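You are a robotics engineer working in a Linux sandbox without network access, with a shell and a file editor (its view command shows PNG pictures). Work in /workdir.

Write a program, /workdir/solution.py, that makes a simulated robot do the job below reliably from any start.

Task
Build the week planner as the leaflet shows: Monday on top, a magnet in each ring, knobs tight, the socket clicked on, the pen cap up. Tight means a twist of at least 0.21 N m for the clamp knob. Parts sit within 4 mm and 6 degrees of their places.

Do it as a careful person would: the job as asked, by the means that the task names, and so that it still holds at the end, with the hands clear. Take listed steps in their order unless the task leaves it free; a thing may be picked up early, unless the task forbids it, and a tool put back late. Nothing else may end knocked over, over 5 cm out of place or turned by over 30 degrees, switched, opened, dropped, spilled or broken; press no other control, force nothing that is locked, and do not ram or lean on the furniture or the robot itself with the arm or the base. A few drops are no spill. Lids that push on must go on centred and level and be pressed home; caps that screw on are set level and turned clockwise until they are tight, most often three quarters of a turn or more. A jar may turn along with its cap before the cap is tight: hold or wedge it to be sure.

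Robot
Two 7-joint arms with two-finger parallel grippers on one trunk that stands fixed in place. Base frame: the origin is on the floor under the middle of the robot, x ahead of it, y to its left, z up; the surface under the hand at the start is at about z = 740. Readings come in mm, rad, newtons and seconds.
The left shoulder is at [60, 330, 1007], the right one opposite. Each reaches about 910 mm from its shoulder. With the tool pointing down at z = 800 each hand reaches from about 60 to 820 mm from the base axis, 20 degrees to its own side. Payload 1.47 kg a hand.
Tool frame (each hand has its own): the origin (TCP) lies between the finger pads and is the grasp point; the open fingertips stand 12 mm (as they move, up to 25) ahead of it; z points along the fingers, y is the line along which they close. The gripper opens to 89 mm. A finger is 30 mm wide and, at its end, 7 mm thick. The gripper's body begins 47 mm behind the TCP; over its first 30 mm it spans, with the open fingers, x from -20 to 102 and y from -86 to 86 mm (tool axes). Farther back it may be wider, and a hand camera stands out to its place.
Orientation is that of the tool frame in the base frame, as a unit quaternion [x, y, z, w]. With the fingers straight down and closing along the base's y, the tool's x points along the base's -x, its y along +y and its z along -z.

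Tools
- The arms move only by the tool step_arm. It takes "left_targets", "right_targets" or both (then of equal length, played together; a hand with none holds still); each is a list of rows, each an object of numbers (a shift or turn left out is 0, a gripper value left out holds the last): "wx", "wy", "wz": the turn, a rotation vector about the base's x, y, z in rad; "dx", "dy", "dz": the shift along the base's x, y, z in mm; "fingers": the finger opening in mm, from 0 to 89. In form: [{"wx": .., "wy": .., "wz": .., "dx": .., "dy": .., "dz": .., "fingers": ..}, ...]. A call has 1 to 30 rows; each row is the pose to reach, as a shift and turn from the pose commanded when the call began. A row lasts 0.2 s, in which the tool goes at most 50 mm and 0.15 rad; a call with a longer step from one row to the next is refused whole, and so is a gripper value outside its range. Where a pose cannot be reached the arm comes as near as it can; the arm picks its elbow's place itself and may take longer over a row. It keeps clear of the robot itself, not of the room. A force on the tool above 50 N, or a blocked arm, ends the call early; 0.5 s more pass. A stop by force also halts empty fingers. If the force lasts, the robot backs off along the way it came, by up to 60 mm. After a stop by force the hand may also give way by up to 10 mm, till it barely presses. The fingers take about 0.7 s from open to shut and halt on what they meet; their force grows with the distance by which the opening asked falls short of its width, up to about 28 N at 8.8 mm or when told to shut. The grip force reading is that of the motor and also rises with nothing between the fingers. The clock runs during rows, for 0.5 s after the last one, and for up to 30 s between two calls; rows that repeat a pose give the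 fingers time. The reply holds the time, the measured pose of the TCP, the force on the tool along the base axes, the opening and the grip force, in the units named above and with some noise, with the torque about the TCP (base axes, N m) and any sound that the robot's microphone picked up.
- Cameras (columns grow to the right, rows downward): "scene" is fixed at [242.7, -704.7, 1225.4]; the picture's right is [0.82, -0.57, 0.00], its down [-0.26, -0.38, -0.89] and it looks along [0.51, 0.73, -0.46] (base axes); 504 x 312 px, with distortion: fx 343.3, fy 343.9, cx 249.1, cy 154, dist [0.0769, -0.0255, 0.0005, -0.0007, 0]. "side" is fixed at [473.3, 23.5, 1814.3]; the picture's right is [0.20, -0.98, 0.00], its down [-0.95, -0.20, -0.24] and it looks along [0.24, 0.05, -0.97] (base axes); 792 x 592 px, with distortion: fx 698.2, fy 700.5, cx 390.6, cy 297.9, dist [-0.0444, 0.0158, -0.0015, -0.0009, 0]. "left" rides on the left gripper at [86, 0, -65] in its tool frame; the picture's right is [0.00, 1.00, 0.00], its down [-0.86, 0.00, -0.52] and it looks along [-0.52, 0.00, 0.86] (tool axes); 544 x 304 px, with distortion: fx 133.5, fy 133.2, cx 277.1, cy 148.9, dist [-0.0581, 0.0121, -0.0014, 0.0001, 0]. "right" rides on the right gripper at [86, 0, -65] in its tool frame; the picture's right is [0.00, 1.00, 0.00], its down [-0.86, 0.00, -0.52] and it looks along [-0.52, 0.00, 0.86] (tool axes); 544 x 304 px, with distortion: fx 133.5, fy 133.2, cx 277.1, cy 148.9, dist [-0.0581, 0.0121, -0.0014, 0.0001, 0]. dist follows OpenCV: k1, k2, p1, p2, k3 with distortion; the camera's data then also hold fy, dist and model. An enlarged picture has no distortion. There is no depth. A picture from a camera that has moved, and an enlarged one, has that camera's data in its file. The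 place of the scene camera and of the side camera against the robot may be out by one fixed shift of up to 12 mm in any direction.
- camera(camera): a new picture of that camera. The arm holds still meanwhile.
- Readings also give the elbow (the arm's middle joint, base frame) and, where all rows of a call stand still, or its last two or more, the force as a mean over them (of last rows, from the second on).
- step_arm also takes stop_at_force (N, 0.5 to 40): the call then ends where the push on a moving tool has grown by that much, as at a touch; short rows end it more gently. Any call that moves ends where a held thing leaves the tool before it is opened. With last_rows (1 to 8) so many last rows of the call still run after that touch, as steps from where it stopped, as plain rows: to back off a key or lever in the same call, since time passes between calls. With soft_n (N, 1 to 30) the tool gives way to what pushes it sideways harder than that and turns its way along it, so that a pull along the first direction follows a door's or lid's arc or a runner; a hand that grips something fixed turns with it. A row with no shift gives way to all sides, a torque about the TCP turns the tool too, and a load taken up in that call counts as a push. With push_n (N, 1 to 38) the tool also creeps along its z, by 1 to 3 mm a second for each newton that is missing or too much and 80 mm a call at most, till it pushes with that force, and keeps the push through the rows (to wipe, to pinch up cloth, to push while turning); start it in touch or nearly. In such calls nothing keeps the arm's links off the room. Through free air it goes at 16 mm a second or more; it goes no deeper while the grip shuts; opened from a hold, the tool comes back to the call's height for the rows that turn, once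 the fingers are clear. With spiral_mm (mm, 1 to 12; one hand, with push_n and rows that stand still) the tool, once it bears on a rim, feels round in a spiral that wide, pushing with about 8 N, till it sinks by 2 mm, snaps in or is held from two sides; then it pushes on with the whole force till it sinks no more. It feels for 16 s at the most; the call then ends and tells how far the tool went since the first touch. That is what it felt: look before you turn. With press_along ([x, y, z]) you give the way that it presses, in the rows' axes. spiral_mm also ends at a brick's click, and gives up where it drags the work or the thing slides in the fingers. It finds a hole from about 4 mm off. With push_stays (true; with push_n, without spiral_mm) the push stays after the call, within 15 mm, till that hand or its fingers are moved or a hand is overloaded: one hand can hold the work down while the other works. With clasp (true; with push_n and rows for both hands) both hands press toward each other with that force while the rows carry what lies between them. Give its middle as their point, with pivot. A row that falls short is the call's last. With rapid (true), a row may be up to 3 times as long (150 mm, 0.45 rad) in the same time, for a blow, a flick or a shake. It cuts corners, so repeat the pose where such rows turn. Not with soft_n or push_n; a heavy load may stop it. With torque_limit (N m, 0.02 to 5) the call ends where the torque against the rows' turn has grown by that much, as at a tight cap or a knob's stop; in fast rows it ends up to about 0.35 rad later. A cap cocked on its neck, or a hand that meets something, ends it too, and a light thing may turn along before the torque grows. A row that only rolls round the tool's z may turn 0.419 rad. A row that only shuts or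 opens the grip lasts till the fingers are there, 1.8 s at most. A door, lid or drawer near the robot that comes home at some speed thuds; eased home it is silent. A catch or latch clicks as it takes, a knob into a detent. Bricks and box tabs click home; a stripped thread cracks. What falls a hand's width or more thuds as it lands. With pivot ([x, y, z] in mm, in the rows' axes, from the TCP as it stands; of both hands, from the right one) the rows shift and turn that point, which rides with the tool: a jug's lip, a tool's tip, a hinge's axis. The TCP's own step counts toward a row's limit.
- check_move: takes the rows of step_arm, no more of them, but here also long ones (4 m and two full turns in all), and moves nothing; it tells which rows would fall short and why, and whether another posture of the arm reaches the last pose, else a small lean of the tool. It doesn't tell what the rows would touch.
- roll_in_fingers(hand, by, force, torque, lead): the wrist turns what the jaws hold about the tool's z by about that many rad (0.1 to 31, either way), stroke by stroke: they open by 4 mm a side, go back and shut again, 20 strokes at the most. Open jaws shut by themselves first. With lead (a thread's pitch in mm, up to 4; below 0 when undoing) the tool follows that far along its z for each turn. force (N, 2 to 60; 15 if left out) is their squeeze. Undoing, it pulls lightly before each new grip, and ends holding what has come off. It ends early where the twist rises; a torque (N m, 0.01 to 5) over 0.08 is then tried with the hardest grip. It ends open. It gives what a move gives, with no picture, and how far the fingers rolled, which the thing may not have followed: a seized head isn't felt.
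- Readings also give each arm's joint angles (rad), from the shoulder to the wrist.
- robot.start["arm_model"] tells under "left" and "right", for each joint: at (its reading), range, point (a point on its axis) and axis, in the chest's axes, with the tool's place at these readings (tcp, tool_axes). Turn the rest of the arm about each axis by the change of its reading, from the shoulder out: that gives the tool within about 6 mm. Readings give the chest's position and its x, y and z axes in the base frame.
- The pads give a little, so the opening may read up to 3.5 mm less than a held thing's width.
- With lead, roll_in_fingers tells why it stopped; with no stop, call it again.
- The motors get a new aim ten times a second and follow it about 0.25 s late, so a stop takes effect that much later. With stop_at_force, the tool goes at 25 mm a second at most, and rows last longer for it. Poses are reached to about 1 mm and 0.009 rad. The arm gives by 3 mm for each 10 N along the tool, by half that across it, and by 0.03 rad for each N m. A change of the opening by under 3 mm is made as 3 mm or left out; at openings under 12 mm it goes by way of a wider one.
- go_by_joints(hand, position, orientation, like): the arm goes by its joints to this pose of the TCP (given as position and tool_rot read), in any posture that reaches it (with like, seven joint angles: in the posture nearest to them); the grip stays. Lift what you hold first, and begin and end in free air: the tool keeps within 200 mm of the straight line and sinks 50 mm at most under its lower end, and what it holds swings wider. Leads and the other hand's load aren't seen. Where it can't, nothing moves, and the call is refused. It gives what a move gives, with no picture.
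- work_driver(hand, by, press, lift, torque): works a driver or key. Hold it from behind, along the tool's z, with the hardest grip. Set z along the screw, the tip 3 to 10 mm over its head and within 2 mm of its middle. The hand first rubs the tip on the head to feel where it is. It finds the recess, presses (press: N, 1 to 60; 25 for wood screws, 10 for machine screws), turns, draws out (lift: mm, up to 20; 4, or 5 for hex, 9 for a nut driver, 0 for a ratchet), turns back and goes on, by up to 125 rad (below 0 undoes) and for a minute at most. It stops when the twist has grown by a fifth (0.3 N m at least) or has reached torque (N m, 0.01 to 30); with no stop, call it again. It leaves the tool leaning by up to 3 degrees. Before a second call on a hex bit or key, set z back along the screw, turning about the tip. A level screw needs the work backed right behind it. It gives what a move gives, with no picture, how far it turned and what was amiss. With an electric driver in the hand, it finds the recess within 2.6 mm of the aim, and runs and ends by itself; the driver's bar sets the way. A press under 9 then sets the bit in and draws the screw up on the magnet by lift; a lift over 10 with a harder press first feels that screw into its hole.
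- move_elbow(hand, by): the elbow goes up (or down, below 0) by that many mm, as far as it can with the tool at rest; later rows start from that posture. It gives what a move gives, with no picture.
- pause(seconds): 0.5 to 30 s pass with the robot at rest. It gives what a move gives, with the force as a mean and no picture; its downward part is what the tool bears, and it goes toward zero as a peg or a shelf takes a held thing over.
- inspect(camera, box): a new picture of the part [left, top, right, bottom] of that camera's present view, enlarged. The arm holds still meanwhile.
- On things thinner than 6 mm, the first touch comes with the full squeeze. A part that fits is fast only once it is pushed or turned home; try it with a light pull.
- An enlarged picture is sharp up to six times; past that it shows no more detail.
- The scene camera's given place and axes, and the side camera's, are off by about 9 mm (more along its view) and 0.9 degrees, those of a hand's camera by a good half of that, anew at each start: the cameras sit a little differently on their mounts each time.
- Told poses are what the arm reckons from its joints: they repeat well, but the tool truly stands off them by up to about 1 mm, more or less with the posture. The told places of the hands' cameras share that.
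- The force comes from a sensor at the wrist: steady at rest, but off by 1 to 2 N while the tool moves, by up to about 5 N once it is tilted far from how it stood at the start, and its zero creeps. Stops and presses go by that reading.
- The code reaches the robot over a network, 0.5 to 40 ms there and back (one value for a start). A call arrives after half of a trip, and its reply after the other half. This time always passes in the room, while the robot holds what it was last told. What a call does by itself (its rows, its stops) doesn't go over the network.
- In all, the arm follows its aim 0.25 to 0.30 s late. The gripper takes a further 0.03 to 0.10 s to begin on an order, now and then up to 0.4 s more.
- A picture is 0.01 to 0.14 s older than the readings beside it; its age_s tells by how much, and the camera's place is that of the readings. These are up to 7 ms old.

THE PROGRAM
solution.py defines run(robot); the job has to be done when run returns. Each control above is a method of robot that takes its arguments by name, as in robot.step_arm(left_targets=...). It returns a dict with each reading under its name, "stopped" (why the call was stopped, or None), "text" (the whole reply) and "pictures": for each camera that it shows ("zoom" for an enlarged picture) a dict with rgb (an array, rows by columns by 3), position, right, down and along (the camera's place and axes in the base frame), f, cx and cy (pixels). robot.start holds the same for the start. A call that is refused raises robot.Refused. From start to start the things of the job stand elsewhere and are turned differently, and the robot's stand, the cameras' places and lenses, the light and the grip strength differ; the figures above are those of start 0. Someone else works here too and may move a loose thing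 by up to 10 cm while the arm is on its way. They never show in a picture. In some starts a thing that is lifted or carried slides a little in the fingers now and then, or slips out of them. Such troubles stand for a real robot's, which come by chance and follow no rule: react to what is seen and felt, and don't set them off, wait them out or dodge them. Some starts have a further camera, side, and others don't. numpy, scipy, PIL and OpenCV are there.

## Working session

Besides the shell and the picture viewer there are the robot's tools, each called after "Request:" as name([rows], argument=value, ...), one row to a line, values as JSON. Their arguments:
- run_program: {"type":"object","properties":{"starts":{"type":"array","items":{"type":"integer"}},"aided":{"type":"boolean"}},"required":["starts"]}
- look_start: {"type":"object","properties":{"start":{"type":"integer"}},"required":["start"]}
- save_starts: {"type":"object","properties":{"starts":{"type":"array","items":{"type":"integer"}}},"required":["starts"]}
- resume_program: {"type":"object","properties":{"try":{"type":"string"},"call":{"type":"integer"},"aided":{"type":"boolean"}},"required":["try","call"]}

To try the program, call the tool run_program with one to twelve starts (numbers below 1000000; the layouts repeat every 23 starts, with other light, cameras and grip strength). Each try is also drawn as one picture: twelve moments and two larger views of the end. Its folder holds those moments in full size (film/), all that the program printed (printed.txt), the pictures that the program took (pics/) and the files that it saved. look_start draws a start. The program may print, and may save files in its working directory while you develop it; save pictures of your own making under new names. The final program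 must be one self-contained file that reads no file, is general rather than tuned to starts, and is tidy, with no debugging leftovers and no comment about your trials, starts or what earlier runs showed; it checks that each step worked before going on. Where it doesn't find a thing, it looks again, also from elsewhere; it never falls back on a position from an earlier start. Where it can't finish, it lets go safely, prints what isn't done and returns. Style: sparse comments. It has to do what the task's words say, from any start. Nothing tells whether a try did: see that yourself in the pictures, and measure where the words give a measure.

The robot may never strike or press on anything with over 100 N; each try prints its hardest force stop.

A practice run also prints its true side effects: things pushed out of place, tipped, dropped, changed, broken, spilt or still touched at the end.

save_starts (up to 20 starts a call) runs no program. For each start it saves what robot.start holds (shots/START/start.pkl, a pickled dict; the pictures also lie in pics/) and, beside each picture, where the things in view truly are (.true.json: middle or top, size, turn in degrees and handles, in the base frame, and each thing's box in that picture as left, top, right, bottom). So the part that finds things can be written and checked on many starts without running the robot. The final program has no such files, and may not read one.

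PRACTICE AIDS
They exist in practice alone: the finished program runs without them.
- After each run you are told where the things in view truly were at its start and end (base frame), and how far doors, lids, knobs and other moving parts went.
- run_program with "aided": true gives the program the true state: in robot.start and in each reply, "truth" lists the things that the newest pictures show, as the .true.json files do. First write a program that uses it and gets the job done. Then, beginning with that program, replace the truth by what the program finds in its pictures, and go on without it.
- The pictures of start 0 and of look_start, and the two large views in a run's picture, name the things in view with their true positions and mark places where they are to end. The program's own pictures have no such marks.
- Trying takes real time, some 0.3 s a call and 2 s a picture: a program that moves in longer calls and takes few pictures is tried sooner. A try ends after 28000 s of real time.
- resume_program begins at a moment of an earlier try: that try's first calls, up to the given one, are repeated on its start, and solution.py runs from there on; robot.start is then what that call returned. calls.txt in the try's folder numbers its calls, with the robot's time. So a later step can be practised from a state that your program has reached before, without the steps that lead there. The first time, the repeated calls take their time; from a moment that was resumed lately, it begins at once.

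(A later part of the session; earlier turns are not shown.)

```bash
cd /workdir && cat src/a_geometry.py src/c_vision.py src/d_arm.py
```

```text
"""Builds the week planner with two arms, guided by the hand cameras and the wrist force sensors."""
import itertools

import cv2
import numpy as np
from scipy.ndimage import maximum_filter1d
from scipy.spatial.transform import Rotation

# ---------------------------------------------------------------- geometry

X, Y, Z = np.eye(3)


def unit(v):
    return v / np.maximum(np.linalg.norm(v, axis=-1, keepdims=True), 1e-9)


def turn(vector):
    return cv2.Rodrigues(np.asarray(vector, float))[0]


def turn_vector(R):
    return Rotation.from_matrix(R).as_rotvec()


def about(axis, degrees):
    return turn(np.asarray(axis, float) * np.radians(degrees))


def frame(position=(0, 0, 0), R=np.eye(3)):
    T = np.eye(4)
    T[:3, :3], T[:3, 3] = R, position
    return T


def inverse(T):
    return frame(-T[:3, :3].T @ T[:3, 3], T[:3, :3].T)


def placed(T, points):
    return np.asarray(points, float) @ T[:3, :3].T + T[:3, 3]


def shifted(T, offset):
    return frame(T[:3, 3] + offset, T[:3, :3])


def turned(T, R, pivot):
    return frame(pivot + R @ (T[:3, 3] - pivot), R @ T[:3, :3])


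def gap(A, B):
    """Distance in mm and angle in degrees between two poses."""
    cosine = np.clip((np.sum(A[:3, :3] * B[:3, :3]) - 1) / 2, -1, 1)
    return np.linalg.norm(A[:3, 3] - B[:3, 3]), np.degrees(np.arccos(cosine))


def heading(v):
    return np.degrees(np.arctan2(v[1], v[0]))


def tool_axes(yaw, pitch):
    """Fingers down and the camera toward yaw, then the fingers raised toward yaw by pitch."""
    return about(Z, yaw) @ about(Y, -pitch) @ np.diag([1.0, -1, -1])


class Shape:
    """Convex solids, and sample points on the edges that a camera can see of them."""

    def __init__(self, spacing=2.0):
        self.spacing, self.rows, self.solids, self.hulls = spacing, [], [], []

    def line(self, a, b, n1, n2, smooth=False):
        a, b = np.asarray(a, float), np.asarray(b, float)
        length = np.linalg.norm(b - a)
        count = max(1, int(length / self.spacing))
        for s in (np.arange(count) + 0.5) / count:
            self.rows.append(np.r_[a + s * (b - a), (b - a) / length, n1, n2, smooth])
        return self

    def loop(self, points, normal):
        for a, b in zip(points, np.roll(points, -1, 0)):
            self.line(a, b, normal, normal)
        return self

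    def solid(self, low, high, smooth=False, rims=(True, True)):
        sides = unit(np.cross(np.roll(low, -1, 0) - low, high - low))
        up = unit(np.cross(low[1] - low[0], low[2] - low[1]))
        for i in range(len(low)):
            self.line(low[i], high[i], sides[i - 1], sides[i], smooth)
            for ring, cap, shown in zip((low, high), (-up, up), rims):
                self.line(ring[i - 1], ring[i], sides[i - 1], cap, not shown)
        normals = np.vstack([sides, -up, up])
        self.solids.append((normals, np.sum(normals * np.vstack([low, low[0], high[0]]), 1)))
        self.hulls.append(np.vstack([low, high]))
        return self

    def box(self, x, y, z):
        return self.solid(rectangle(x, y, z[0]), rectangle(x, y, z[1]))

    def cone(self, r, z, centre=(0, 0), rims=(True, True)):
        return self.solid(circle(r[0], z[0], centre), circle(r[1], z[1], centre), True, rims)

    def done(self):
        rows = np.array(self.rows)
        self.points, self.tangents, self.n1, self.n2 = np.split(rows[:, :12], 4, 1)
        self.smooth = rows[:, 12] > 0
        self.corners = np.vstack(self.hulls or [self.points])
        self.low, self.high = self.corners.min(0), self.corners.max(0)
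        self.middle = (self.low + self.high) / 2
        self.boxes = Boxes.spanning([np.c_[hull.min(0), hull.max(0)] for hull in self.hulls])
        return self


def rectangle(x, y, z):
    return np.array([(x[0], y[0], z), (x[1], y[0], z), (x[1], y[1], z), (x[0], y[1], z)], float)


def circle(radius, z, centre=(0, 0), count=32):
    a = np.arange(count) * 2 * np.pi / count
    return np.c_[centre[0] + radius * np.cos(a), centre[1] + radius * np.sin(a), np.full(count, z)]


def hidden(points, eye, solids, margin):
    """Which points have one of the convex solids, grown by margin, between them and the eye."""
    result = np.zeros(len(points), bool)
    for normals, offsets in solids:
        room, rate = offsets + margin - points @ normals.T, (eye - points) @ normals.T
        t = room / np.where(np.abs(rate) < 1e-9, 1e-9, rate)
        enter, leave = np.where(rate <= -1e-9, t, 0).max(1), np.where(rate > -1e-9, t, 1).min(1)
        result |= np.maximum(enter, 0) < np.minimum(leave, 1)
    return result


class Boxes:
    """Oriented boxes: centres, axes as columns, half sizes."""

    def __init__(self, centres, axes, halves):
        self.centres, self.axes, self.halves = centres, axes, halves

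    @staticmethod
    def spanning(limits):
        limits = np.array(limits, float).reshape(-1, 3, 2)
        return Boxes(limits.mean(2), np.tile(np.eye(3), (len(limits), 1, 1)), np.ptp(limits, axis=2) / 2)

    @staticmethod
    def join(groups):
        groups = [Boxes.spanning([])] + list(groups)
        return Boxes(*(np.concatenate([getattr(g, k) for g in groups]) for k in ('centres', 'axes', 'halves')))

    def at(self, T):
        return Boxes(placed(T, self.centres), T[:3, :3] @ self.axes, self.halves)

    def local(self, points):
        return (points[None] - self.centres[:, None]) @ self.axes

    def distances(self, points):
        """From each box (rows) to each point (columns)."""
        return np.linalg.norm(np.maximum(np.abs(self.local(points)) - self.halves[:, None], 0), axis=2)

    def clearance(self, other, enough=30.0):
        """Smallest gap between the two sets by separating axes; below zero where they overlap."""
        near = other.distances(self.centres) - np.linalg.norm(self.halves, axis=1) < enough
        j, i = np.nonzero(near)
        if not len(i):
            return enough
        A, B = self.axes[i].transpose(0, 2, 1), other.axes[j].transpose(0, 2, 1)
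        axes = unit(np.concatenate([A, B, np.cross(A[:, :, None], B[:, None]).reshape(-1, 9, 3)], 1))
        apart = np.abs(axes @ (self.centres[i] - other.centres[j])[..., None])
        extent = (np.abs(axes @ self.axes[i]) @ self.halves[i][..., None]
                  + np.abs(axes @ other.axes[j]) @ other.halves[j][..., None])
        gaps = np.where(np.abs(axes).sum(2) > 0.5, (apart - extent)[..., 0], -np.inf)
        return min(enough, gaps.max(1).min())

    def hide(self, points, eye, margin):
        start, size = self.local(points), self.halves[:, None] + margin
        ray = self.local(eye[None]) - start
        ray = np.where(np.abs(ray) < 1e-9, 1e-9, ray)
        a, b = (-size - start) / ray, (size - start) / ray
        return (np.maximum(np.minimum(a, b).max(2), 0) < np.minimum(np.maximum(a, b).min(2), 1)).any(0)


# ---------------------------------------------------------------- pictures

class View:
    """An undistorted picture, with the camera's pose and the boxes that stand in its way."""

    def __init__(self, picture, pose, blockers=None):
        self.rgb, self.pose, self.blockers = picture['rgb'], pose, blockers
        self.f, self.centre = picture['f'], np.array([picture['cx'], picture['cy']])
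        self.size = np.array(self.rgb.shape[1::-1])
        self.image = cv2.GaussianBlur(self.rgb.astype(np.float32), (0, 0), 0.6)
        self.white = np.ones(3)
        self.tones = {}

    @property
    def eye(self):
        return self.pose[:3, 3]

    def project(self, points):
        local = (points - self.eye) @ self.pose[:3, :3]
        return local[..., :2] / np.maximum(local[..., 2:], 1e-3) * self.f + self.centre

    def rays(self, pixels):
        flat = (np.asarray(pixels, float) - self.centre) / self.f
        return np.concatenate([flat, np.ones_like(flat[..., :1])], -1) @ self.pose[:3, :3].T

    def on_level(self, pixels, z):
        rays = self.rays(pixels)
        return self.eye + rays * (z - self.eye[2]) / np.minimum(rays[..., 2:], -1e-3)

    def inside(self, pixels, border=3):
        return np.all((pixels >= border) & (pixels < self.size - border), -1)

    def tone(self, colour):
        """How well each pixel matches the named colour, from 0 to 1."""
        if colour not in self.tones:
            self.tones[colour] = colour_match(self.image / self.white, colour)
        return self.tones[colour]


def sample(image, pixels):
    pixels = pixels.astype(np.float32)
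    return cv2.remap(image, pixels[..., 0], pixels[..., 1], cv2.INTER_LINEAR, borderMode=cv2.BORDER_REPLICATE)


class Trace:
    """The edges that a view should show of a shape, and the edges that it does show across them."""

    def __init__(self, shape, T, view, colour, axes, pivot, sigma, reach=None):
        eye = placed(inverse(T), view.eye)
        sight = unit(eye - shape.points)
        a, b = np.sum(sight * shape.n1, 1), np.sum(sight * shape.n2, 1)
        outline = (a > 0) != (b > 0)
        points = placed(T, shape.points)
        index = np.nonzero(np.where(shape.smooth, outline, np.maximum(a, b) > 0.03)
                           & view.inside(view.project(points)))[0]
        index = index[~hidden(shape.points[index], eye, shape.solids, -0.25)]
        if view.blockers is not None and len(view.blockers.centres) and len(index):
            index = index[~view.blockers.hide(points[index], view.eye, 0.3)]
        index = index[::1 + len(index) // 450]
        self.count = len(index)
        if not self.count:
            return
        points, R = points[index], T[:3, :3]
        self.pixels = pixels = view.project(points)
        along = view.project(points + 0.1 * shape.tangents[index] @ R.T) - pixels
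        self.weight = np.minimum(np.linalg.norm(along, axis=1) * 10 * shape.spacing / 2.5, 1)
        along = unit(along)
        across = np.c_[-along[:, 1], along[:, 0]]
        outward = view.project(points + 0.1 * (shape.n1 + shape.n2)[index] @ R.T) - pixels
        across *= np.where(np.sum(outward * across, 1) < 0, -1, 1)[:, None]
        motions = [np.broadcast_to(axis, points.shape) for axis in axes.T]
        motions += [np.cross(axis, points - pivot) * np.pi / 180 for axis in axes.T]
        self.rates = np.stack([np.sum((view.project(points + 0.01 * m) - pixels) * across, 1) * 100
                               for m in motions], 1)
        if reach is None:
            reach = np.clip(3 * np.percentile(np.linalg.norm(self.rates * sigma, axis=1), 90), 4, 60)
        self.reach = reach = int(np.ceil(reach))
        steps = np.arange(-reach - 1, reach + 1.1, 0.5)
        grid = pixels[:, None] + steps[:, None] * across[:, None]
        profile = sum(sample(view.image, grid + k * along[:, None]) for k in (-1.5, 0, 1.5)) / 3
        level = np.linalg.norm(profile[:, 1:-1], axis=2)
        slope = np.linalg.norm(profile[:, 2:] - profile[:, :-2], axis=2) / (0.045 * level + 3)
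        left, middle, right = slope[:, :-2], slope[:, 1:-1], slope[:, 2:]
        self.offsets = steps[2:-2] + 0.25 * (left - right) / np.minimum(left - 2 * middle + right, -1e-6)
        self.peaks = ((middle >= left) & (middle > right)) * middle ** 2 / (middle ** 2 + 1.0)
        self.outline = outline[index]
        if colour:
            grid = grid[:, 2:-2]
            inner, outer = (sample(view.tone(colour), grid + k * across[:, None]) for k in (-2, 2))
            self.peaks *= np.where(self.outline[:, None], (0.15 + 0.85 * inner) * (1 - 0.5 * outer),
                                   0.15 + 0.55 * np.maximum(inner, outer))

    def votes(self, moves, slack):
        spread = maximum_filter1d(self.peaks, 1 + 4 * int(slack), axis=1)
        spread = cv2.blur(spread, (1 + 2 * int(slack), 1)) * self.weight[:, None]
        column = np.clip(np.rint((moves @ self.rates.T + self.reach) * 2), 0, 4 * self.reach).astype(int)
        return spread[np.arange(self.count), column].sum(1)

    def match(self, move, slack):
        error = self.offsets - (self.rates @ move)[:, None]
        strength = self.peaks / (1 + (error / slack) ** 2) ** 2
        rows, best = np.arange(self.count), strength.argmax(1)
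        return self.offsets[rows, best], strength[rows, best] * self.weight


class Fit:
    """The pose near a guess at which a shape's edges lie on the edges in the views.

    sigma tells how far the guess may be out: along the axes in mm, then about them in degrees.
    """

    def __init__(self, shape, guess, views, sigma, colour=None, axes=np.eye(3), pivot=None):
        self.sigma = sigma = np.maximum(np.array(sigma, float), 1e-3)
        self.pose, self.score, self.count, self.spread = guess, 0.0, 0, sigma
        pivot = placed(guess, shape.middle) if pivot is None else pivot
        total = np.zeros(6)
        for reach, slacks in ((None, (2, 1.5, 1)), (5, (2, 1, 0.7)), (3, (0.7, 0.5, 0.5))):
            traces = [Trace(shape, self.pose, view, colour, axes, pivot, sigma, reach) for view in views]
            self.traces = traces = [trace for trace in traces if trace.count]
            self.count = sum(trace.weight.sum() for trace in traces)
            if self.count < 4:
                self.score = 0.0
                return
            starts = self.search() if reach is None else [np.zeros(6)]
            move = max((self.descend(start, total, slacks) for start in starts), key=lambda r: r[0])[1]
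            self.pose = shifted(turned(self.pose, turn(axes @ np.radians(move[3:])), pivot), axes @ move[:3])
            pivot, total = pivot + axes @ move[:3], total + move
        self.score = sum(trace.match(move, 1.5)[1].sum() for trace in traces) / self.count

    def search(self):
        random = np.random.default_rng(0)
        moves = np.vstack([np.zeros(6), random.normal(size=(1500, 6)) * self.sigma * 1.2])
        slack = max(1, max(trace.reach for trace in self.traces) // 10)
        for scale in (0.3, 0.12, 0):
            votes = sum(trace.votes(moves, slack) for trace in self.traces) / self.count
            best = moves[np.argsort(0.003 * np.sum((moves / self.sigma) ** 2, 1) - votes)[:12]]
            moves = np.vstack([best, np.repeat(best, 50, 0) + random.normal(size=(600, 6)) * self.sigma * scale])
            slack = max(1, slack // 2)
        return np.vstack([best[:3], np.zeros(6)])

    def descend(self, move, total, slacks):
        for slack in np.repeat(slacks, 2):
            H, g, support = np.diag(self.sigma ** -2.0), -total / self.sigma ** 2, 0
            for trace in self.traces:
                offsets, weights = trace.match(move, slack)
                H = H + 2 * trace.rates.T @ (trace.rates * weights[:, None])
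                g = g + 2 * trace.rates.T @ (weights * offsets)
                support += weights.sum()
            move = np.linalg.solve(H, g)
        self.spread = np.sqrt(np.diag(np.linalg.inv(H)))
        return support / self.count - 0.003 * np.sum(((total + move) / self.sigma) ** 2), move


# ---------------------------------------------------------------- the arms

class Trouble(Exception):
    """A step did not go as planned."""


def finger_advance(opening):
    return np.sqrt(55 ** 2 - (opening / 2 - 9) ** 2) - 42.04


def fingertip(opening):
    return 11.5 + finger_advance(opening)


def gripper_boxes(opening):
    a, tip = opening / 2, fingertip(opening)
    finger = np.array([[(-16, 16), (a, a + 7), (tip - 42, tip)],
                       [(-8.5, 8.5), (a + 7, a + 14.5), (tip - 45, tip - 8)],
                       [(-14.5, 14.5), (min(a + 3, 14), a + 18), (-47, min(tip - 38, -36 if a > 25 else 0))],
                       [(-7, 7), (a + 14, a + 32), (-60, tip - 42)],
                       [(-7, 7), (a + 14, 57 + 0.34 * opening), (-85, tip - 54)]])
    body = [[(-24, 24), (-53, 53), (-80, -45)], [(-36, 36), (-53, 53), (-150, -80)],
            [(-59, -30), (-25, 25), (-120, -78)], [(70, 111), (-16, 16), (-100, -58)],
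            [(36, 80), (-7, 7), (-125, -85)]]
    return Boxes.spanning(np.concatenate([finger, finger * [[1], [-1], [1]], body]))


def finger_outline(opening):
    """Edges of the two fingers that the hand's own camera sees against the table."""
    lines = [((15.91, 6.9, -2 if opening > 70 else 1), (15.91, 6.9, 7.5), X, Y),
             ((15.18, 2.6, 10.21), (15.18, 6.2, 10.21), X, Z), ((-10, 0, 10.54), (10, 0, 10.54), -Y, Z),
             ((-14.53, 0, -25), (-14.53, 0, 6), -Y, -X)]
    if opening < 70:
        lines.append(((8.07, 13.79, -18), (8.07, 13.79, -4), X, Y))
    if opening < 30:
        lines.append(((5.51, 9, 2.82), (5.51, 12, 2.82), X, Z))
    shape, offset = Shape(1.0), np.array([0, opening / 2, finger_advance(opening)])
    for (a, b, n1, n2), mirror in itertools.product(lines, ([1, 1, 1], [1, -1, 1])):
        shape.line((a + offset) * mirror, (b + offset) * mirror, n1 * mirror, n2 * mirror)
    return shape.done()


def spin(axis, angles):
    """Rotation matrices about one axis, for an array of angles."""
    K, angles = np.cross(np.eye(3), axis), np.asarray(angles)[..., None, None]
    return np.eye(3) + np.sin(angles) * K + (1 - np.cos(angles)) * (K @ K)


class Chain:
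    """Kinematics of one arm, kept as it stands with all joints at zero."""

    def __init__(self, model, chest):
        self.points, self.axes = placed(chest, model['point']), unit(np.array(model['axis'])) @ chest[:3, :3].T
        self.tool = chest @ frame(model['tcp'], Rotation.from_matrix(np.array(model['tool_axes']).T).as_matrix())
        self.tool, self.points, self.axes = (v[0] for v in self.forward(-np.array(model['at']))[:3])
        self.limits = np.array(model['range']) + [0.1, -0.1]
        self.limits[5] = np.clip(self.limits[5], -1.45, 2.3)
        shoulder, elbow, wrist = self.points[[1, 3, 5]]
        flange = placed(self.tool, [0, 0, -150])
        self.balls = [(2, (shoulder + elbow) / 2, 70), (3, elbow, 70), (3, wrist - [-30, 0, 260], 65),
                      (4, wrist - [0, 0, 170], 62), (4, wrist - [0, 0, 85], 68), (4, wrist, 72),
                      (5, flange - [0, 0, 95], 62), (5, flange - [0, 0, 35], 50)]

    def forward(self, q):
        """For rows of joint angles: tool poses, joint points, joint axes and the links' motions."""
        q = np.atleast_2d(q)
        G, links = np.tile(np.eye(4), (len(q), 1, 1)), []
        for point, axis, angles in zip(self.points, self.axes, q.T):
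            step = np.tile(np.eye(4), (len(q), 1, 1))
            step[:, :3, :3] = spin(axis, angles)
            step[:, :3, 3] = point - step[:, :3, :3] @ point
            G = G @ step
            links.append(G)
        links = np.stack(links, 1)
        points = np.einsum('njab,jb->nja', links[..., :3, :3], self.points) + links[..., :3, 3]
        return G @ self.tool, points, np.einsum('njab,jb->nja', links[..., :3, :3], self.axes), links

    def jacobians(self, q):
        T, points, axes, _ = self.forward(q)
        return T, np.concatenate([np.cross(axes, T[:, None, :3, 3] - points) / 300, axes], 2).transpose(0, 2, 1)

    def agility(self, q):
        return np.linalg.svd(self.jacobians(q)[1], compute_uv=False)[:, -1]

    def spheres(self, links):
        centres = [links[:, i, :3, :3] @ centre + links[:, i, :3, 3] for i, centre, _ in self.balls]
        return np.stack(centres, 1), np.array([radius for _, _, radius in self.balls])

    def postures(self, T):
        """All postures that give this tool pose, in closed form over a range of the last joint."""
        signs = np.sign(self.axes @ (Y + Z))
        shoulder, elbow, wrist = self.points[[1, 3, 5]]
        last = np.linspace(*self.limits[6], 120)
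        G = T @ inverse(self.tool)
        R6 = G[:3, :3] @ spin(self.axes[6], -last)
        span = placed(G, self.points[6]) + R6 @ (wrist - self.points[6]) - shoulder
        upper, fore = elbow - shoulder, wrist - elbow
        a, b = np.linalg.norm(upper), np.linalg.norm(fore)
        bend = (np.sum(span ** 2, 1) - a * a - b * b) / (2 * a * b)
        q4 = np.arccos(np.clip(bend, -1, 1)) + np.arctan2(upper[0], upper[2]) - np.arctan2(fore[0], fore[2])
        R4 = spin(Y, q4)
        u, u0, hinge = unit(span), unit(upper + R4 @ fore), R6[:, :, 1]
        lead, tilt = np.sum(R4[:, :, 2] * u0, 1), np.sum(hinge * u, 1)
        m0, e = unit(R4[:, :, 2] - lead[:, None] * u0), unit(hinge - tilt[:, None] * u)
        swivel = -lead * tilt / np.sqrt(np.maximum((1 - lead ** 2) * (1 - tilt ** 2), 1e-12))
        found = []
        for side, fold in itertools.product((1, -1), repeat=2):
            m = swivel[:, None] * e + side * np.sqrt(np.maximum(1 - swivel ** 2, 0))[:, None] * np.cross(u, e)
            R3 = np.stack([u, m, np.cross(u, m)], 2) @ np.stack([u0, m0, np.cross(u0, m0)], 1)
            M = (R3 @ R4).transpose(0, 2, 1) @ R6
            q = np.c_[np.arctan2(fold * R3[:, 1, 2], fold * R3[:, 0, 2]), fold * np.arccos(np.clip(R3[:, 2, 2], -1, 1)),
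                      np.arctan2(fold * R3[:, 2, 1], -fold * R3[:, 2, 0]), q4, np.arctan2(-M[:, 0, 1], M[:, 1, 1]),
                      np.arctan2(-M[:, 2, 0], M[:, 2, 2]), last * signs[6]] * signs
            q[:, 5] = (q[:, 5] + 2) % (2 * np.pi) - 2
            found.append(q[(np.abs(bend) < 1) & (np.abs(swivel) < 1) & (self.margins(q) > 0)])
        return np.vstack(found)

    def margins(self, q):
        return np.minimum(q - self.limits[:, 0], self.limits[:, 1] - q).min(-1)

    def follow(self, q, poses):
        """Where rows of postures get to when the tool runs through the poses; and whether they manage."""
        q, good, trail = np.array(q), np.ones(len(q), bool), []
        for goal in poses:
            for _ in range(3):
                T, J = self.jacobians(q)
                error = np.c_[(goal[:3, 3] - T[:, :3, 3]) / 300,
                              turn_vector(goal[:3, :3] @ T[:, :3, :3].transpose(0, 2, 1))]
                Jt = J.transpose(0, 2, 1)
                q = q + (Jt @ np.linalg.solve(J @ Jt + 2e-4 * np.eye(6), error[..., None]))[..., 0]
            good &= (np.linalg.norm(error, axis=1) < 0.004) & (self.margins(q) > -0.03)
            trail.append(q)
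        return np.stack(trail, 1), good

    def discomfort(self, q):
        elbow = self.forward(q)[1][:, 3] - self.points[1]
        inward = -elbow[:, 1] * np.sign(self.points[1, 1])
        return (0.25 / (self.agility(q) + 0.01) + 0.15 / (self.margins(q).clip(0) + 0.08)
                + (np.maximum(120 - elbow[:, 2], 0) / 120) ** 2 + (np.maximum(inward - 60, 0) / 110) ** 2
                + 0.3 * np.maximum(np.abs(q[:, 0]) - 1.2, 0) + 0.3 * np.maximum(np.abs(q[:, 2]) - 1.5, 0))


def between(A, B, step=25.0, degrees=6.0):
    """Evenly spaced poses on the straight way from A, ending with B."""
    shift, twist = B[:3, 3] - A[:3, 3], turn_vector(B[:3, :3] @ A[:3, :3].T)
    count = int(np.ceil(max(np.linalg.norm(shift) / step, np.degrees(np.linalg.norm(twist)) / degrees, 1e-6)))
    return [frame(A[:3, 3] + s * shift, turn(s * twist) @ A[:3, :3]) for s in np.arange(1, count + 1) / count]
```

View /workdir/start0/pics/000_side.png

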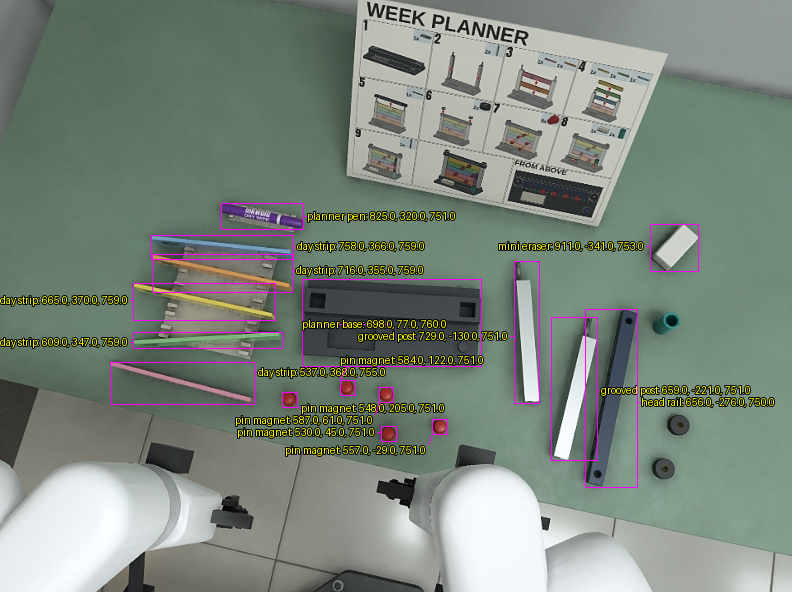

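```bash
cd /workdir && cat dev.py core0.py core1.py mont.py fitfinger.py t1.py
```

```text
import pickle,sys
exec(open('/workdir/src/a_geometry.py').read())
from mont import mont
from scipy.optimize import least_squares
class V:
    def __init__(s,p):
        s.p=p; s.rgb=p['rgb']; s.f,s.c=p['f'],np.array([p['cx'],p['cy']])
        s.told=frame(p['position'],Rotation.from_matrix(np.c_[p['right'],p['down'],p['along']]).as_matrix()); s.T=s.told
        s.img=cv2.GaussianBlur(s.rgb.astype(np.float32),(0,0),0.6)
        if 'tool' in p: s.tool=frame(*p['tool'])
    def proj(s,P,T=None):
        c=placed(inverse(s.T if T is None else T),P); return c[:,:2]/np.maximum(c[:,2:],1)*s.f+s.c
    def back(s,uv,z):
        d=s.T[:3,:3]@np.r_[(np.array(uv)-s.c)/s.f,1]; return s.T[:3,3]+d*(z-s.T[2,3])/d[2]
def se3(x): return frame(x[:3],turn(np.radians(x[3:6])))
def visible(sh,T,v):
    eye=placed(inverse(T),v.T[:3,3]); d=unit(eye-sh.points); a=(d*sh.n1).sum(1); b=(d*sh.n2).sum(1)
    sil=(a>0)!=(b>0); ok=np.where(sh.smooth,sil,np.maximum(a,b)>0.05)
    uv=v.proj(placed(T,sh.points)); h,w=v.rgb.shape[:2]
    ok&=(uv[:,0]>6)&(uv[:,1]>6)&(uv[:,0]<w-7)&(uv[:,1]<h-7)
    i=np.nonzero(ok)[0]; return i[~hidden(sh.points[i],eye,sh.solids,-0.25)]
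def search(sh,T,v,D,thr=2.5,idx=None):
    i=visible(sh,T,v) if idx is None else idx
    uv=v.proj(placed(T,sh.points[i])); t=unit(v.proj(placed(T,sh.points[i]+0.1*sh.tangents[i]))-uv); n=np.c_[-t[:,1],t[:,0]]
    d=np.arange(-D-1,D+1.01,0.5); pr=0
    if len(i)==0: return i,uv,n,np.zeros(0)
    for k in (-2,-1,0,1,2):
        q=(uv[:,None]+d[None,:,None]*n[:,None]+k*t[:,None]).astype(np.float32)
        pr=pr+cv2.remap(v.img,q[...,0],q[...,1],cv2.INTER_LINEAR,borderMode=cv2.BORDER_REPLICATE)/5
    g=np.linalg.norm(pr[:,2:]-pr[:,:-2],axis=2); dd=d[1:-1]
    pk=(g[:,1:-1]>=g[:,:-2])&(g[:,1:-1]>g[:,2:]); sc=np.where(pk,np.sqrt(g[:,1:-1])*np.exp(-0.5*(dd[1:-1]/D*1.3)**2),0); j=sc.argmax(1)+1; r=np.arange(len(i))
    a,b,c=g[r,j-1],g[r,j],g[r,j+1]; off=dd[j]+0.25*(a-c)/np.minimum(a-2*b+c,-1e-6); ok=(b>thr)&(sc.max(1)>0)
    return i[ok],(uv+off[:,None]*n)[ok],n[ok],b[ok]
def draw(v,items,s=2,gain=1.0):
    im=cv2.resize(np.clip(v.rgb[:,:,::-1]*float(gain),0,255).astype(np.uint8),None,fx=s,fy=s,interpolation=cv2.INTER_CUBIC)
    for sh,T in items:
        for u in v.proj(placed(T,sh.points[visible(sh,T,v)])): cv2.circle(im,tuple(((u+0.5)*s*16-8).astype(int)),12,(0,0,255),-1,cv2.LINE_AA,4)
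    return im
def load(run): return [V(p) for p in pickle.load(open(f'/workdir/runs/{run}/log.pkl','rb'))]
class PShape(Shape):
    """shape whose sample counts are frozen, for parametric fits"""
    def __init__(s,counts,spacing=2.0): Shape.__init__(s,spacing); s.counts=counts; s.k=0
    def line(s,a,b,n1,n2,smooth=False):
        a,b=np.asarray(a,float),np.asarray(b,float); L=np.linalg.norm(b-a)
        if s.k>=len(s.counts): s.counts.append(max(1,int(L/s.spacing)))
        n=s.counts[s.k]; s.k+=1; u=(np.arange(n)[:,None]+0.5)/n
        s.rows+=list(np.c_[a+u*(b-a),np.tile(np.r_[(b-a)/L,n1,n2,smooth],(n,1))]); return s
def dimfit(build,par,free,views,poses,Ds=(6,4,3,2,2),spacing=2.0,masks=None,thr=2.5,fixpose=False):
    """per-view free poses, shared dims; Gauss-Newton"""
    counts=[]; mk=lambda p:build(PShape(counts,spacing),p).done(); poses=list(poses)
    for D in Ds:
        sh=mk(par); obs=[search(sh,T,v,D,thr) for v,T in zip(views,poses)]
        if masks: obs=[tuple(a[masks(v,o[1])] for a in o) for v,o in zip(views,obs)]
        for it in range(3):
            sh=mk(par); dP=[(mk({**par,k:par[k]+0.01}).points-sh.points)/0.01 for k in free]
            N=len(free)+6*len(views); H=np.eye(N)*1e-2; g=np.zeros(N); allr=[]
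            for m,(v,T,(i,uv,n,s)) in enumerate(zip(views,poses,obs)):
                f=lambda P,T=T:((v.proj(placed(T,P))-uv)*n).sum(1); P=sh.points[i]; r=f(P)
                J=np.zeros((len(r),N))
                for k in range(len(free)): J[:,k]=(f(P+0.01*dP[k][i])-r)/0.01
                if not fixpose:
                  for k in range(6): J[:,len(free)+6*m+k]=(f(P,T@se3(np.eye(6)[k]*0.01))-r)/0.01
                w=np.minimum(s/10,1)/(1+(r/(D*0.2))**2); H+=J.T@(J*w[:,None]); g+=J.T@(w*r); allr.append(r)
            x=-np.linalg.solve(H,g)
            par={**par,**{k:par[k]+x[j] for j,k in enumerate(free)}}
            poses=[T@se3(x[len(free)+6*m:][:6]) for m,T in enumerate(poses)]
    print({k:round(float(v),2) for k,v in par.items()},'med',[round(float(np.median(abs(r))),2) if len(r) else 0 for r in allr][:14])
    return par,poses,mk(par)
import numpy as np, cv2, pickle
from scipy.spatial.transform import Rotation as Rot
def rot(v): return Rot.from_rotvec(np.array(v,float)).as_matrix()
def rvec(R): return Rot.from_matrix(R).as_rotvec()
def tool(yaw=0,pitch=0,roll=0):
    return rot([0,0,np.radians(yaw)])@rot([0,-np.radians(pitch),0])@np.diag([1.,-1,-1])@rot([0,0,np.radians(roll)])
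class B:
    def __init__(s,robot):
        s.r=robot; s.last=robot.start; s.log=[]
    def pose(s,h):
        return np.array(s.last[h+'_position']),Rot.from_quat(s.last[h+'_tool_rot']).as_matrix()
    def rows(s,h,p,R,f=None,step=40,ang=0.13):
        p0,R0=s.pose(h); p=np.array(p,float); R=R0 if R is None else R
        d=p-p0; w=rvec(R@R0.T); n=int(max(1,np.ceil(np.linalg.norm(d)/step),np.ceil(np.linalg.norm(w)/ang)))
        out=[]
        for i in range(1,n+1):
            a=i/n; r=dict(zip(('dx','dy','dz','wx','wy','wz'),map(float,np.r_[d*a,w*a])))
            if f is not None: r['fingers']=f
            out.append(r)
        return out
    def move(s,h,p,R=None,f=None,step=40,ang=0.13,**k):
        while True:
            rows=s.rows(h,p,R,f,step,ang)
            s.last=s.r.step_arm(**{h+'_targets':rows[:30]},**k)
            if len(rows)<=30 or s.last['stopped']: break
        p1,R1=s.pose(h)
        print('move',h,np.round(p,1),'err',(p1-p).round(1),'' if R is None else np.degrees(rvec(R1@R.T)).round(2),'F',s.last[h+'_wrist_force'],'T',s.last[h+'_ft_torque'],'w',s.last[h+'_grip_width'],'q',s.last[h+'_joint angles'],s.last['stopped'] or '')
        return s.last
    def grip(s,h,f):
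        s.last=s.r.step_arm(**{h+'_targets':[{'fingers':f}]*2})
        print('grip',h,f,s.last[h+'_grip_width'],s.last[h+'_gripper_force'],s.last[h+'_wrist_force'],s.last['stopped'] or '')
    def pic(s,c,box=None,h=None):
        r=s.r.camera(camera=c) if box is None else s.r.inspect(camera=c,box=list(box))
        p=r['pictures'][c if box is None else 'zoom']
        if c in('left','right'): p['tool']=s.pose(c)
        p['truth']=r.get('truth'); p['cam']=c
        s.log.append(p); return p
    def save(s): pickle.dump(s.log,open('log.pkl','wb'))
class Kin:
    def __init__(s,m,chest):
        s.at=np.array(m['at']); s.rng=np.array(m['range']); s.pt=np.array(m['point'])+chest; s.ax=np.array(m['axis']); s.ax/=np.linalg.norm(s.ax,axis=1)[:,None]
        s.tcp=np.array(m['tcp'])+chest; s.R0=Rot.from_matrix(np.array(m['tool_axes']).T).as_matrix()
    def fk(s,q):
        R=np.eye(3); t=np.zeros(3); P=[];A=[]
        for i in range(7):
            P.append(R@s.pt[i]+t); A.append(R@s.ax[i])
            r=cv2.Rodrigues(s.ax[i]*(q[i]-s.at[i]))[0]; t=R@(s.pt[i]-r@s.pt[i])+t; R=R@r
        return R@s.tcp+t,R@s.R0,np.array(P),np.array(A)
    def ik(s,p,R,q,n=150):
        q=np.array(q,float)
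        for k in range(n):
            p1,R1,P,A=s.fk(q)
            e=np.r_[p-p1,300*rvec(R@R1.T)]
            if np.linalg.norm(e)<0.2: break
            J=np.vstack([np.cross(A,p1-P).T,300*A.T])
            d=J.T@np.linalg.solve(J@J.T+100*np.eye(6),e); d*=min(1,0.3/np.abs(d).max())
            q=np.clip(q+d,s.rng[:,0]+0.03,s.rng[:,1]-0.03)
        return q,np.linalg.norm(e)
def Q(R): return list(Rot.from_matrix(R).as_quat())
class C(B):
    def __init__(s,robot):
        B.__init__(s,robot); s.K={h:Kin(robot.start['arm_model'][h],np.array(robot.start['chest position'])) for h in('left','right')}
    def jump(s,h,p,R,seed=(0.6,0.2,-0.3,1.8,0,0.9,0.3)):
        q,e=s.K[h].ik(np.array(p,float),R,seed)
        s.last=s.r.go_by_joints(hand=h,position=list(map(float,p)),orientation=Q(R),like=list(q))
        print('jump',h,round(e,1),q.round(2),s.last[h+'_joint angles'],s.last['t'])
    def zoom(s,h,z,c=(277,149),tag=''):
        p=s.pic(h,(c[0]-272/z,c[1]-152/z,c[0]+272/z,c[1]+152/z) if z>1 else (0,0,544,304)); p['tag']=tag; p['w']=s.last[h+'_grip_width']; p['q']=s.last[h+'_joint angles']
    def aim(s,h,target,dist,yaw,pitch,zoom=(1,),tag=''):
        R=tool(yaw,pitch); al=R@np.array([-0.35,0,0.937]); cam=np.array(target)-al*dist
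        s.move(h,cam-R@[86,0,-65],R)
        for z in zoom: s.zoom(h,z,(277,125),tag)
import sys,cv2,numpy as np,pickle
def mont(ims,cols,out,w=None):
    if w: ims=[cv2.resize(i,(w,int(i.shape[0]*w/i.shape[1])),interpolation=cv2.INTER_AREA if i.shape[1]>w else cv2.INTER_CUBIC) for i in ims]
    H=max(i.shape[0] for i in ims);W=max(i.shape[1] for i in ims)
    rows=(len(ims)+cols-1)//cols; M=np.zeros((rows*H,cols*W,3),np.uint8)
    for k,i in enumerate(ims): M[k//cols*H:k//cols*H+i.shape[0],k%cols*W:k%cols*W+i.shape[1]]=i
    cv2.imwrite(out,M)
if __name__=='__main__':
    L=pickle.load(open(sys.argv[1]+'/log.pkl','rb')); cols=int(sys.argv[2]); w=int(sys.argv[3])
    idx=[int(a) for a in sys.argv[4:]] or range(len(L))
    ims=[]
    for i in idx:
        im=np.ascontiguousarray(L[i]['rgb'][:,:,::-1]); cv2.putText(im,str(i),(3,18),0,0.6,(0,255,255),2); ims.append(im)
    mont(ims,cols,'/workdir/tmp/m.png',w)
from dev import *
exec(open('fitbase.py').read().split('out={}')[0].split('\n',1)[1])
bpar={'w': 60.06, 'r0': 0.87, 'r1': 38.48, 'h': 12.9, 'H': 37.0, 'hx': 114.46, 'hy': 19.31, 'hw': 11.16, 'px0': -95.76, 'px1': -22.78, 'py0': -48.21, 'py1': -13.3, 'sr': 7.02, 'sh': 21.07, 'sx': 111.64, 'sy': -35.3}
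out=pickle.load(open('tmp/baseposes.pkl','rb'))
def dz(w): return np.sqrt(55**2-(35.465-(88.9-w)/2)**2)-42.04
fp0=dict(a1=16,t1=7,a2=15,z2=11,zp=11,y3=0,b=15,y4=0,a5=12,t5=12.5,a6=12,z6=-2)
def fing(p,w):
    P=[];T=[]
    for s in (1,-1):
        L=[((p['a1'],p['t1'],-10 if w<70 else -2),(p['a1'],p['t1'],7),10),((p['a2'],3,p['z2']),(p['a2'],6,p['z2']),5),((-9,p['y3'],p['zp']),(9,p['y3'],p['zp']),12),((-p['b'],p['y4'],-24),(-p['b'],p['y4'],5),18),((p['a5'],p['t5'],-17),(p['a5'],p['t5'],-5),8)]
        if w<70: L[0]=((p['a1'],p['t1'],1),(p['a1'],p['t1'],7),6)
        if w<30: L.append(((p['a6'],9.5,p['z6']),(p['a6'],11.5,p['z6']),3))
        if w>70: L.pop()
        for a,b,n in L:
            a,b=np.array(a,float),np.array(b,float); u=np.linspace(0,1,n)[:,None]
            P.append((a+u*(b-a)+[0,w/2,dz(w)])*[1,s,1]); T.append(np.tile(unit(b-a)*[1,s,1],(n,1)))
    sh=Shape(); sh.points=np.vstack(P); sh.tangents=np.vstack(T); return sh
sets=[]; bsh=build(Shape(6),bpar).done()
for run in out:
    L=load(run); vs=[v for v in L if v.p['tag']=='base']
    t=[t for t in pickle.load(open(f'runs/{run}/truth.pkl','rb')) if t['name']=='planner base'][0]; T0=frame([*t['centre'][:2],742],about(Z,t['yaw']))
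    for h in ('right','left'):
        ii=[i for i,v in enumerate(vs) if v.p['cam']==h]; pts=np.array([[-135,0,20],[135,0,20],[0,60,0],[0,-60,0.]])
        def res(x): return np.concatenate([(placed(vs[i].told@se3(x[:6])@inverse(vs[i].told)@out[run][i],pts)-placed(T0@se3(x[6:]),pts)).ravel() for i in ii])
        r=least_squares(res,np.zeros(12),loss='soft_l1')
        cam=np.mean([inverse(v.tool)@v.told for v in L if v.p['cam']==h],0); cam=frame(cam[:3,3],Rotation.from_matrix(cam[:3,:3]).as_matrix())
        sets.append(dict(run=run,h=h,cam=cam,d=r.x[:6],T0=T0,bv=[vs[i] for i in ii],bo=[search(bsh,out[run][i],vs[i],2) for i in ii],fv=[v for v in L if v.p['tag']=='finger' and v.p['cam']==h]))
keys=list(fp0); fp=dict(fp0); 
for S in sets: S['df']=S['d'].copy()
def fres(S,fp,d,k=0):
    R=[]
    for v,(i,uv,n,s) in zip(S['fv'],S['fo']): R.append((((v.proj(fing(fp,v.p['w']).points[i],S['cam']@se3(d))-v.c)*(1+k)+v.c-uv)*n).sum(1))
    return np.concatenate(R)
for D in (12,8,5,3,2):
    for S in sets:
        S['fo']=[]
        for v in S['fv']:
            v.T=S['cam']@se3(S['df']); sh=fing(fp,v.p['w']); S['fo'].append(search(sh,np.eye(4),v,D,15,np.arange(len(sh.points))))
    def res(x):
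        p=dict(zip(keys,x)); return np.concatenate([np.r_[fres(S,p,x[12+6*m:][:6]),(x[12+6*m:][:6]-S['d'])*[1,1,1,5,5,5]] for m,S in enumerate(sets)]+[(x[:12]-[fp0[k] for k in keys])*0.5])
    r=least_squares(res,np.r_[[fp[k] for k in keys],np.concatenate([S['df'] for S in sets])],loss='cauchy',f_scale=D*0.25,max_nfev=8)
    fp=dict(zip(keys,r.x))
    for m,S in enumerate(sets): S['df']=r.x[12+6*m:][:6]
print({k:round(float(v),2) for k,v in fp.items()})
np.set_printoptions(suppress=True,linewidth=200)
for S in sets:
    r=least_squares(lambda d:fres(S,fp,d),S['df'],loss='cauchy',f_scale=0.3); print(S['run'],S['h'],'base',S['d'].round(2),'finger-base',(r.x-S['d']).round(2),np.median(abs(r.fun)).round(2),len(r.fun))
    S['df']=r.x
    # base consistency under finger calibration
    P=[]
    for v,(i,uv,n,s) in zip(S['bv'],S['bo']):
        q=least_squares(lambda x:((v.proj(placed(S['T0']@se3(x),bsh.points[i]),v.told@se3(r.x))-uv)*n).sum(1),np.zeros(6),loss='soft_l1',f_scale=0.3); P.append(q.x)
    print('     mean',np.mean(P,0).round(2),'std',np.std(P,0).round(2))
ims=[]
for v in sets[0]['fv']+sets[5]['fv'][:1]:
    S=sets[0] if v in sets[0]['fv'] else sets[5]
    im=cv2.resize(np.clip((v.rgb[:,:,::-1]/255.)**0.6*300,0,255).astype(np.uint8),None,fx=1.5,fy=1.5)
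    for u in v.proj(fing(fp,v.p['w']).points,S['cam']@se3(S['df'])): cv2.circle(im,tuple(((u+0.5)*1.5*16-8).astype(int)),16,(0,0,255),-1,cv2.LINE_AA,4)
    ims.append(im)
mont(ims,2,'tmp/m.png',700)
pickle.dump((fp,sets),open('tmp/fing.pkl','wb'))
from dev import *
exec(open('fitbase.py').read().split('out={}')[0].split('\n',1)[1])
np.set_printoptions(suppress=True,linewidth=200)
fp,sets=pickle.load(open('tmp/fing.pkl','rb'))
for S in sets[:2]:
    for v in S['fv']+S['bv']:
        c=inverse(v.tool)@v.told; print(S['h'],c[:3,3].round(2),np.degrees(turn_vector(c[:3,:3]@S['cam'][:3,:3].T)).round(2))
def build(s,p):
    s.box((-p['L'],p['L']),(-p['w'],p['r0']),(p['z0'],p['h'])).box((-p['L'],p['L']),(p['r1'],p['w']),(p['z0'],p['h'])).box((-p['L'],p['L']),(p['r0'],p['r1']),(p['z0'],p['H']))
    for c in (-p['hx'],p['hx']): s.loop(rectangle((c-p['hw'],c+p['hw']),(p['hy']-p['hw'],p['hy']+p['hw']),p['hz']),Z)
    s.loop(rectangle((p['px0'],p['px1']),(p['py0'],p['py1']),p['pz']),Z)
    s.cone((p['sr'],p['sr']),(p['h'],p['sh']),(p['sx'],p['sy']),(False,True))
    return s
par={'L':135,'z0':2,'w': 60.06, 'r0': 0.87, 'r1': 38.48, 'h': 14.9, 'H': 39.0,'hz':39,'pz':14.9, 'hx': 114.46, 'hy': 19.31, 'hw': 11.16, 'px0': -95.76, 'px1': -22.78, 'py0': -48.21, 'py1': -13.3, 'sr': 7.02, 'sh': 23.07, 'sx': 111.64, 'sy': -35.3}
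keys=list(par); counts=[]; mk=lambda p:build(PShape(counts,5),p).done()
out=pickle.load(open('tmp/baseposes.pkl','rb')); sh=mk(par)
dP=np.array([(mk({**par,k:par[k]+0.01}).points-sh.points)/0.01 for k in keys])
for mode in ('told','tool'):
    obs=[]
    for m,S in enumerate(sets):
        for j,v in enumerate(S['bv']):
            v.T=v.told; T=shifted(out[S['run']][j+6*(m%2)],[0,0,-2]); o=search(sh,T,v,2)
            obs.append((m,v,o,(v.told if mode=='told' else v.tool@S['cam'])@se3(S['df'])))
    nk=len(keys); N=nk+1+9+6*len(obs)
    def one(x,n,xv):
        m,v,(i,uv,nn,s),C=obs[n]; b=x[nk+1+3*(m//2):][:3]; T=shifted(sets[m]['T0'],[0,0,-2])@se3([b[0],b[1],0,0,0,b[2]])
        P=sh.points[i]+np.tensordot(x[:nk],dP[:,i],1); q=(v.proj(placed(T,P),C@se3(xv))-v.c)*(1+x[nk]*0.01)+v.c
        return ((q-uv)*nn).sum(1)
    x=np.zeros(N); G=nk+10
    for it in range(8):
        H=np.diag(np.r_[np.full(G,0.01),np.tile([1/0.5**2]*3+[1/0.1**2]*3,len(obs))]); g=H@x; allr=[]
        for n in range(len(obs)):
            sl=np.r_[np.arange(G),G+6*n+np.arange(6)]; f=lambda y:one(y,n,y[G:]); y=x[sl]; r=f(y); J=np.array([(f(y+0.01*e)-r)/0.01 for e in np.eye(len(y))]).T
            w=0.1/0.2**2/(1+(r/max(0.3,3-it))**2); H[np.ix_(sl,sl)]+=J.T@(J*w[:,None]); g[sl]+=J.T@(w*r); allr.append(r)
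        x-=np.linalg.solve(H,g)
    print(mode,{k:round(float(par[k]+x[j]),2) for j,k in enumerate(keys)},'f%',x[nk].round(2),np.median(abs(np.concatenate(allr))).round(3)); print(x[G:].reshape(-1,6).mean(0).round(2),x[G:].reshape(-1,6).std(0).round(2))
```

```bash
cd /workdir && cat solution.py | tail -30; ls runs runs/008_start0 runs/008_start0/pics | head -80; cat start0/pics/000_right.json
```

```text
    def ik(s,p,R,q,n=150):
        q=np.array(q,float)
        for k in range(n):
            p1,R1,P,A=s.fk(q)
            e=np.r_[p-p1,300*rvec(R@R1.T)]
            if np.linalg.norm(e)<0.2: break
            J=np.vstack([np.cross(A,p1-P).T,300*A.T])
            d=J.T@np.linalg.solve(J@J.T+100*np.eye(6),e); d*=min(1,0.3/np.abs(d).max())
            q=np.clip(q+d,s.rng[:,0]+0.03,s.rng[:,1]-0.03)
        return q,np.linalg.norm(e)
def Q(R): return list(Rot.from_matrix(R).as_quat())
class C(B):
    def __init__(s,robot):
        B.__init__(s,robot); s.K={h:Kin(robot.start['arm_model'][h],np.array(robot.start['chest position'])) for h in('left','right')}
    def jump(s,h,p,R,seed=(0.6,0.2,-0.3,1.8,0,0.9,0.3)):
        q,e=s.K[h].ik(np.array(p,float),R,seed)
        s.last=s.r.go_by_joints(hand=h,position=list(map(float,p)),orientation=Q(R),like=list(q))
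        print('jump',h,round(e,1),q.round(2),s.last[h+'_joint angles'],s.last['t'])
    def zoom(s,h,z,c=(277,149),tag=''):
        p=s.pic(h,(c[0]-272/z,c[1]-152/z,c[0]+272/z,c[1]+152/z) if z>1 else (0,0,544,304)); p['tag']=tag; p['w']=s.last[h+'_grip_width']; p['q']=s.last[h+'_joint angles']
    def aim(s,h,target,dist,yaw,pitch,zoom=(1,),tag=''):
        R=tool(yaw,pitch); al=R@np.array([-0.35,0,0.937]); cam=np.array(target)-al*dist
        s.move(h,cam-R@[86,0,-65],R)
        for z in zoom: s.zoom(h,z,(277,125),tag)
def run(robot):
    b=C(robot)
    q0=np.array(robot.start['right_joint angles'])
    q,e=b.K['right'].ik(np.array([600,-120,930.]),tool(0,85),[0.3,0.9,0.9,1.9,-1.5,0.9,1.0])
    r=robot.go_by_joints(hand='right',position=[600,-120,930],orientation=Q(tool(0,85)),like=list(q))
    print(q0.tolist(),q.round(3).tolist(),r['right_joint angles'],r['t'],e)
runs:
003_start0
005_start0
006_start0
007_start0
008_start0
008_start3
008_start5
009_start0

runs/008_start0:
calls.txt
film
film.png
log.pkl
pics
printed.txt
solution.py
truth.pkl

runs/008_start0/pics:
000_left.json
000_left.png
000_right.json
000_right.png
000_scene.json
000_scene.png
000_side.json
000_side.png
006_zoom.json
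006_zoom.png
009_zoom.json
009_zoom.png
011_zoom.json
011_zoom.png
017_zoom.json
017_zoom.png
019_zoom.json
019_zoom.png
021_zoom.json
021_zoom.png
026_zoom.json
026_zoom.png
029_zoom.json
029_zoom.png
031_zoom.json
031_zoom.png
033_zoom.json
033_zoom.png
036_zoom.json
036_zoom.png
038_zoom.json
038_zoom.png
042_zoom.json
042_zoom.png
044_zoom.json
044_zoom.png
046_zoom.json
046_zoom.png
049_zoom.json
049_zoom.png
051_zoom.json
051_zoom.png
054_zoom.json
054_zoom.png
{"position": [374.2, -51.4, 1099.3], "right": [-0.0007, 1.0, -0.0005], "down": [0.8561, 0.0009, 0.5169], "along": [0.5169, -0.0001, -0.8561], "f": 133.5, "cx": 277.1, "cy": 148.9, "fy": 133.2, "dist": [-0.0581, 0.0121, -0.0014, 0.0001, 0], "model": "radial", "age_s": 0.09}
```

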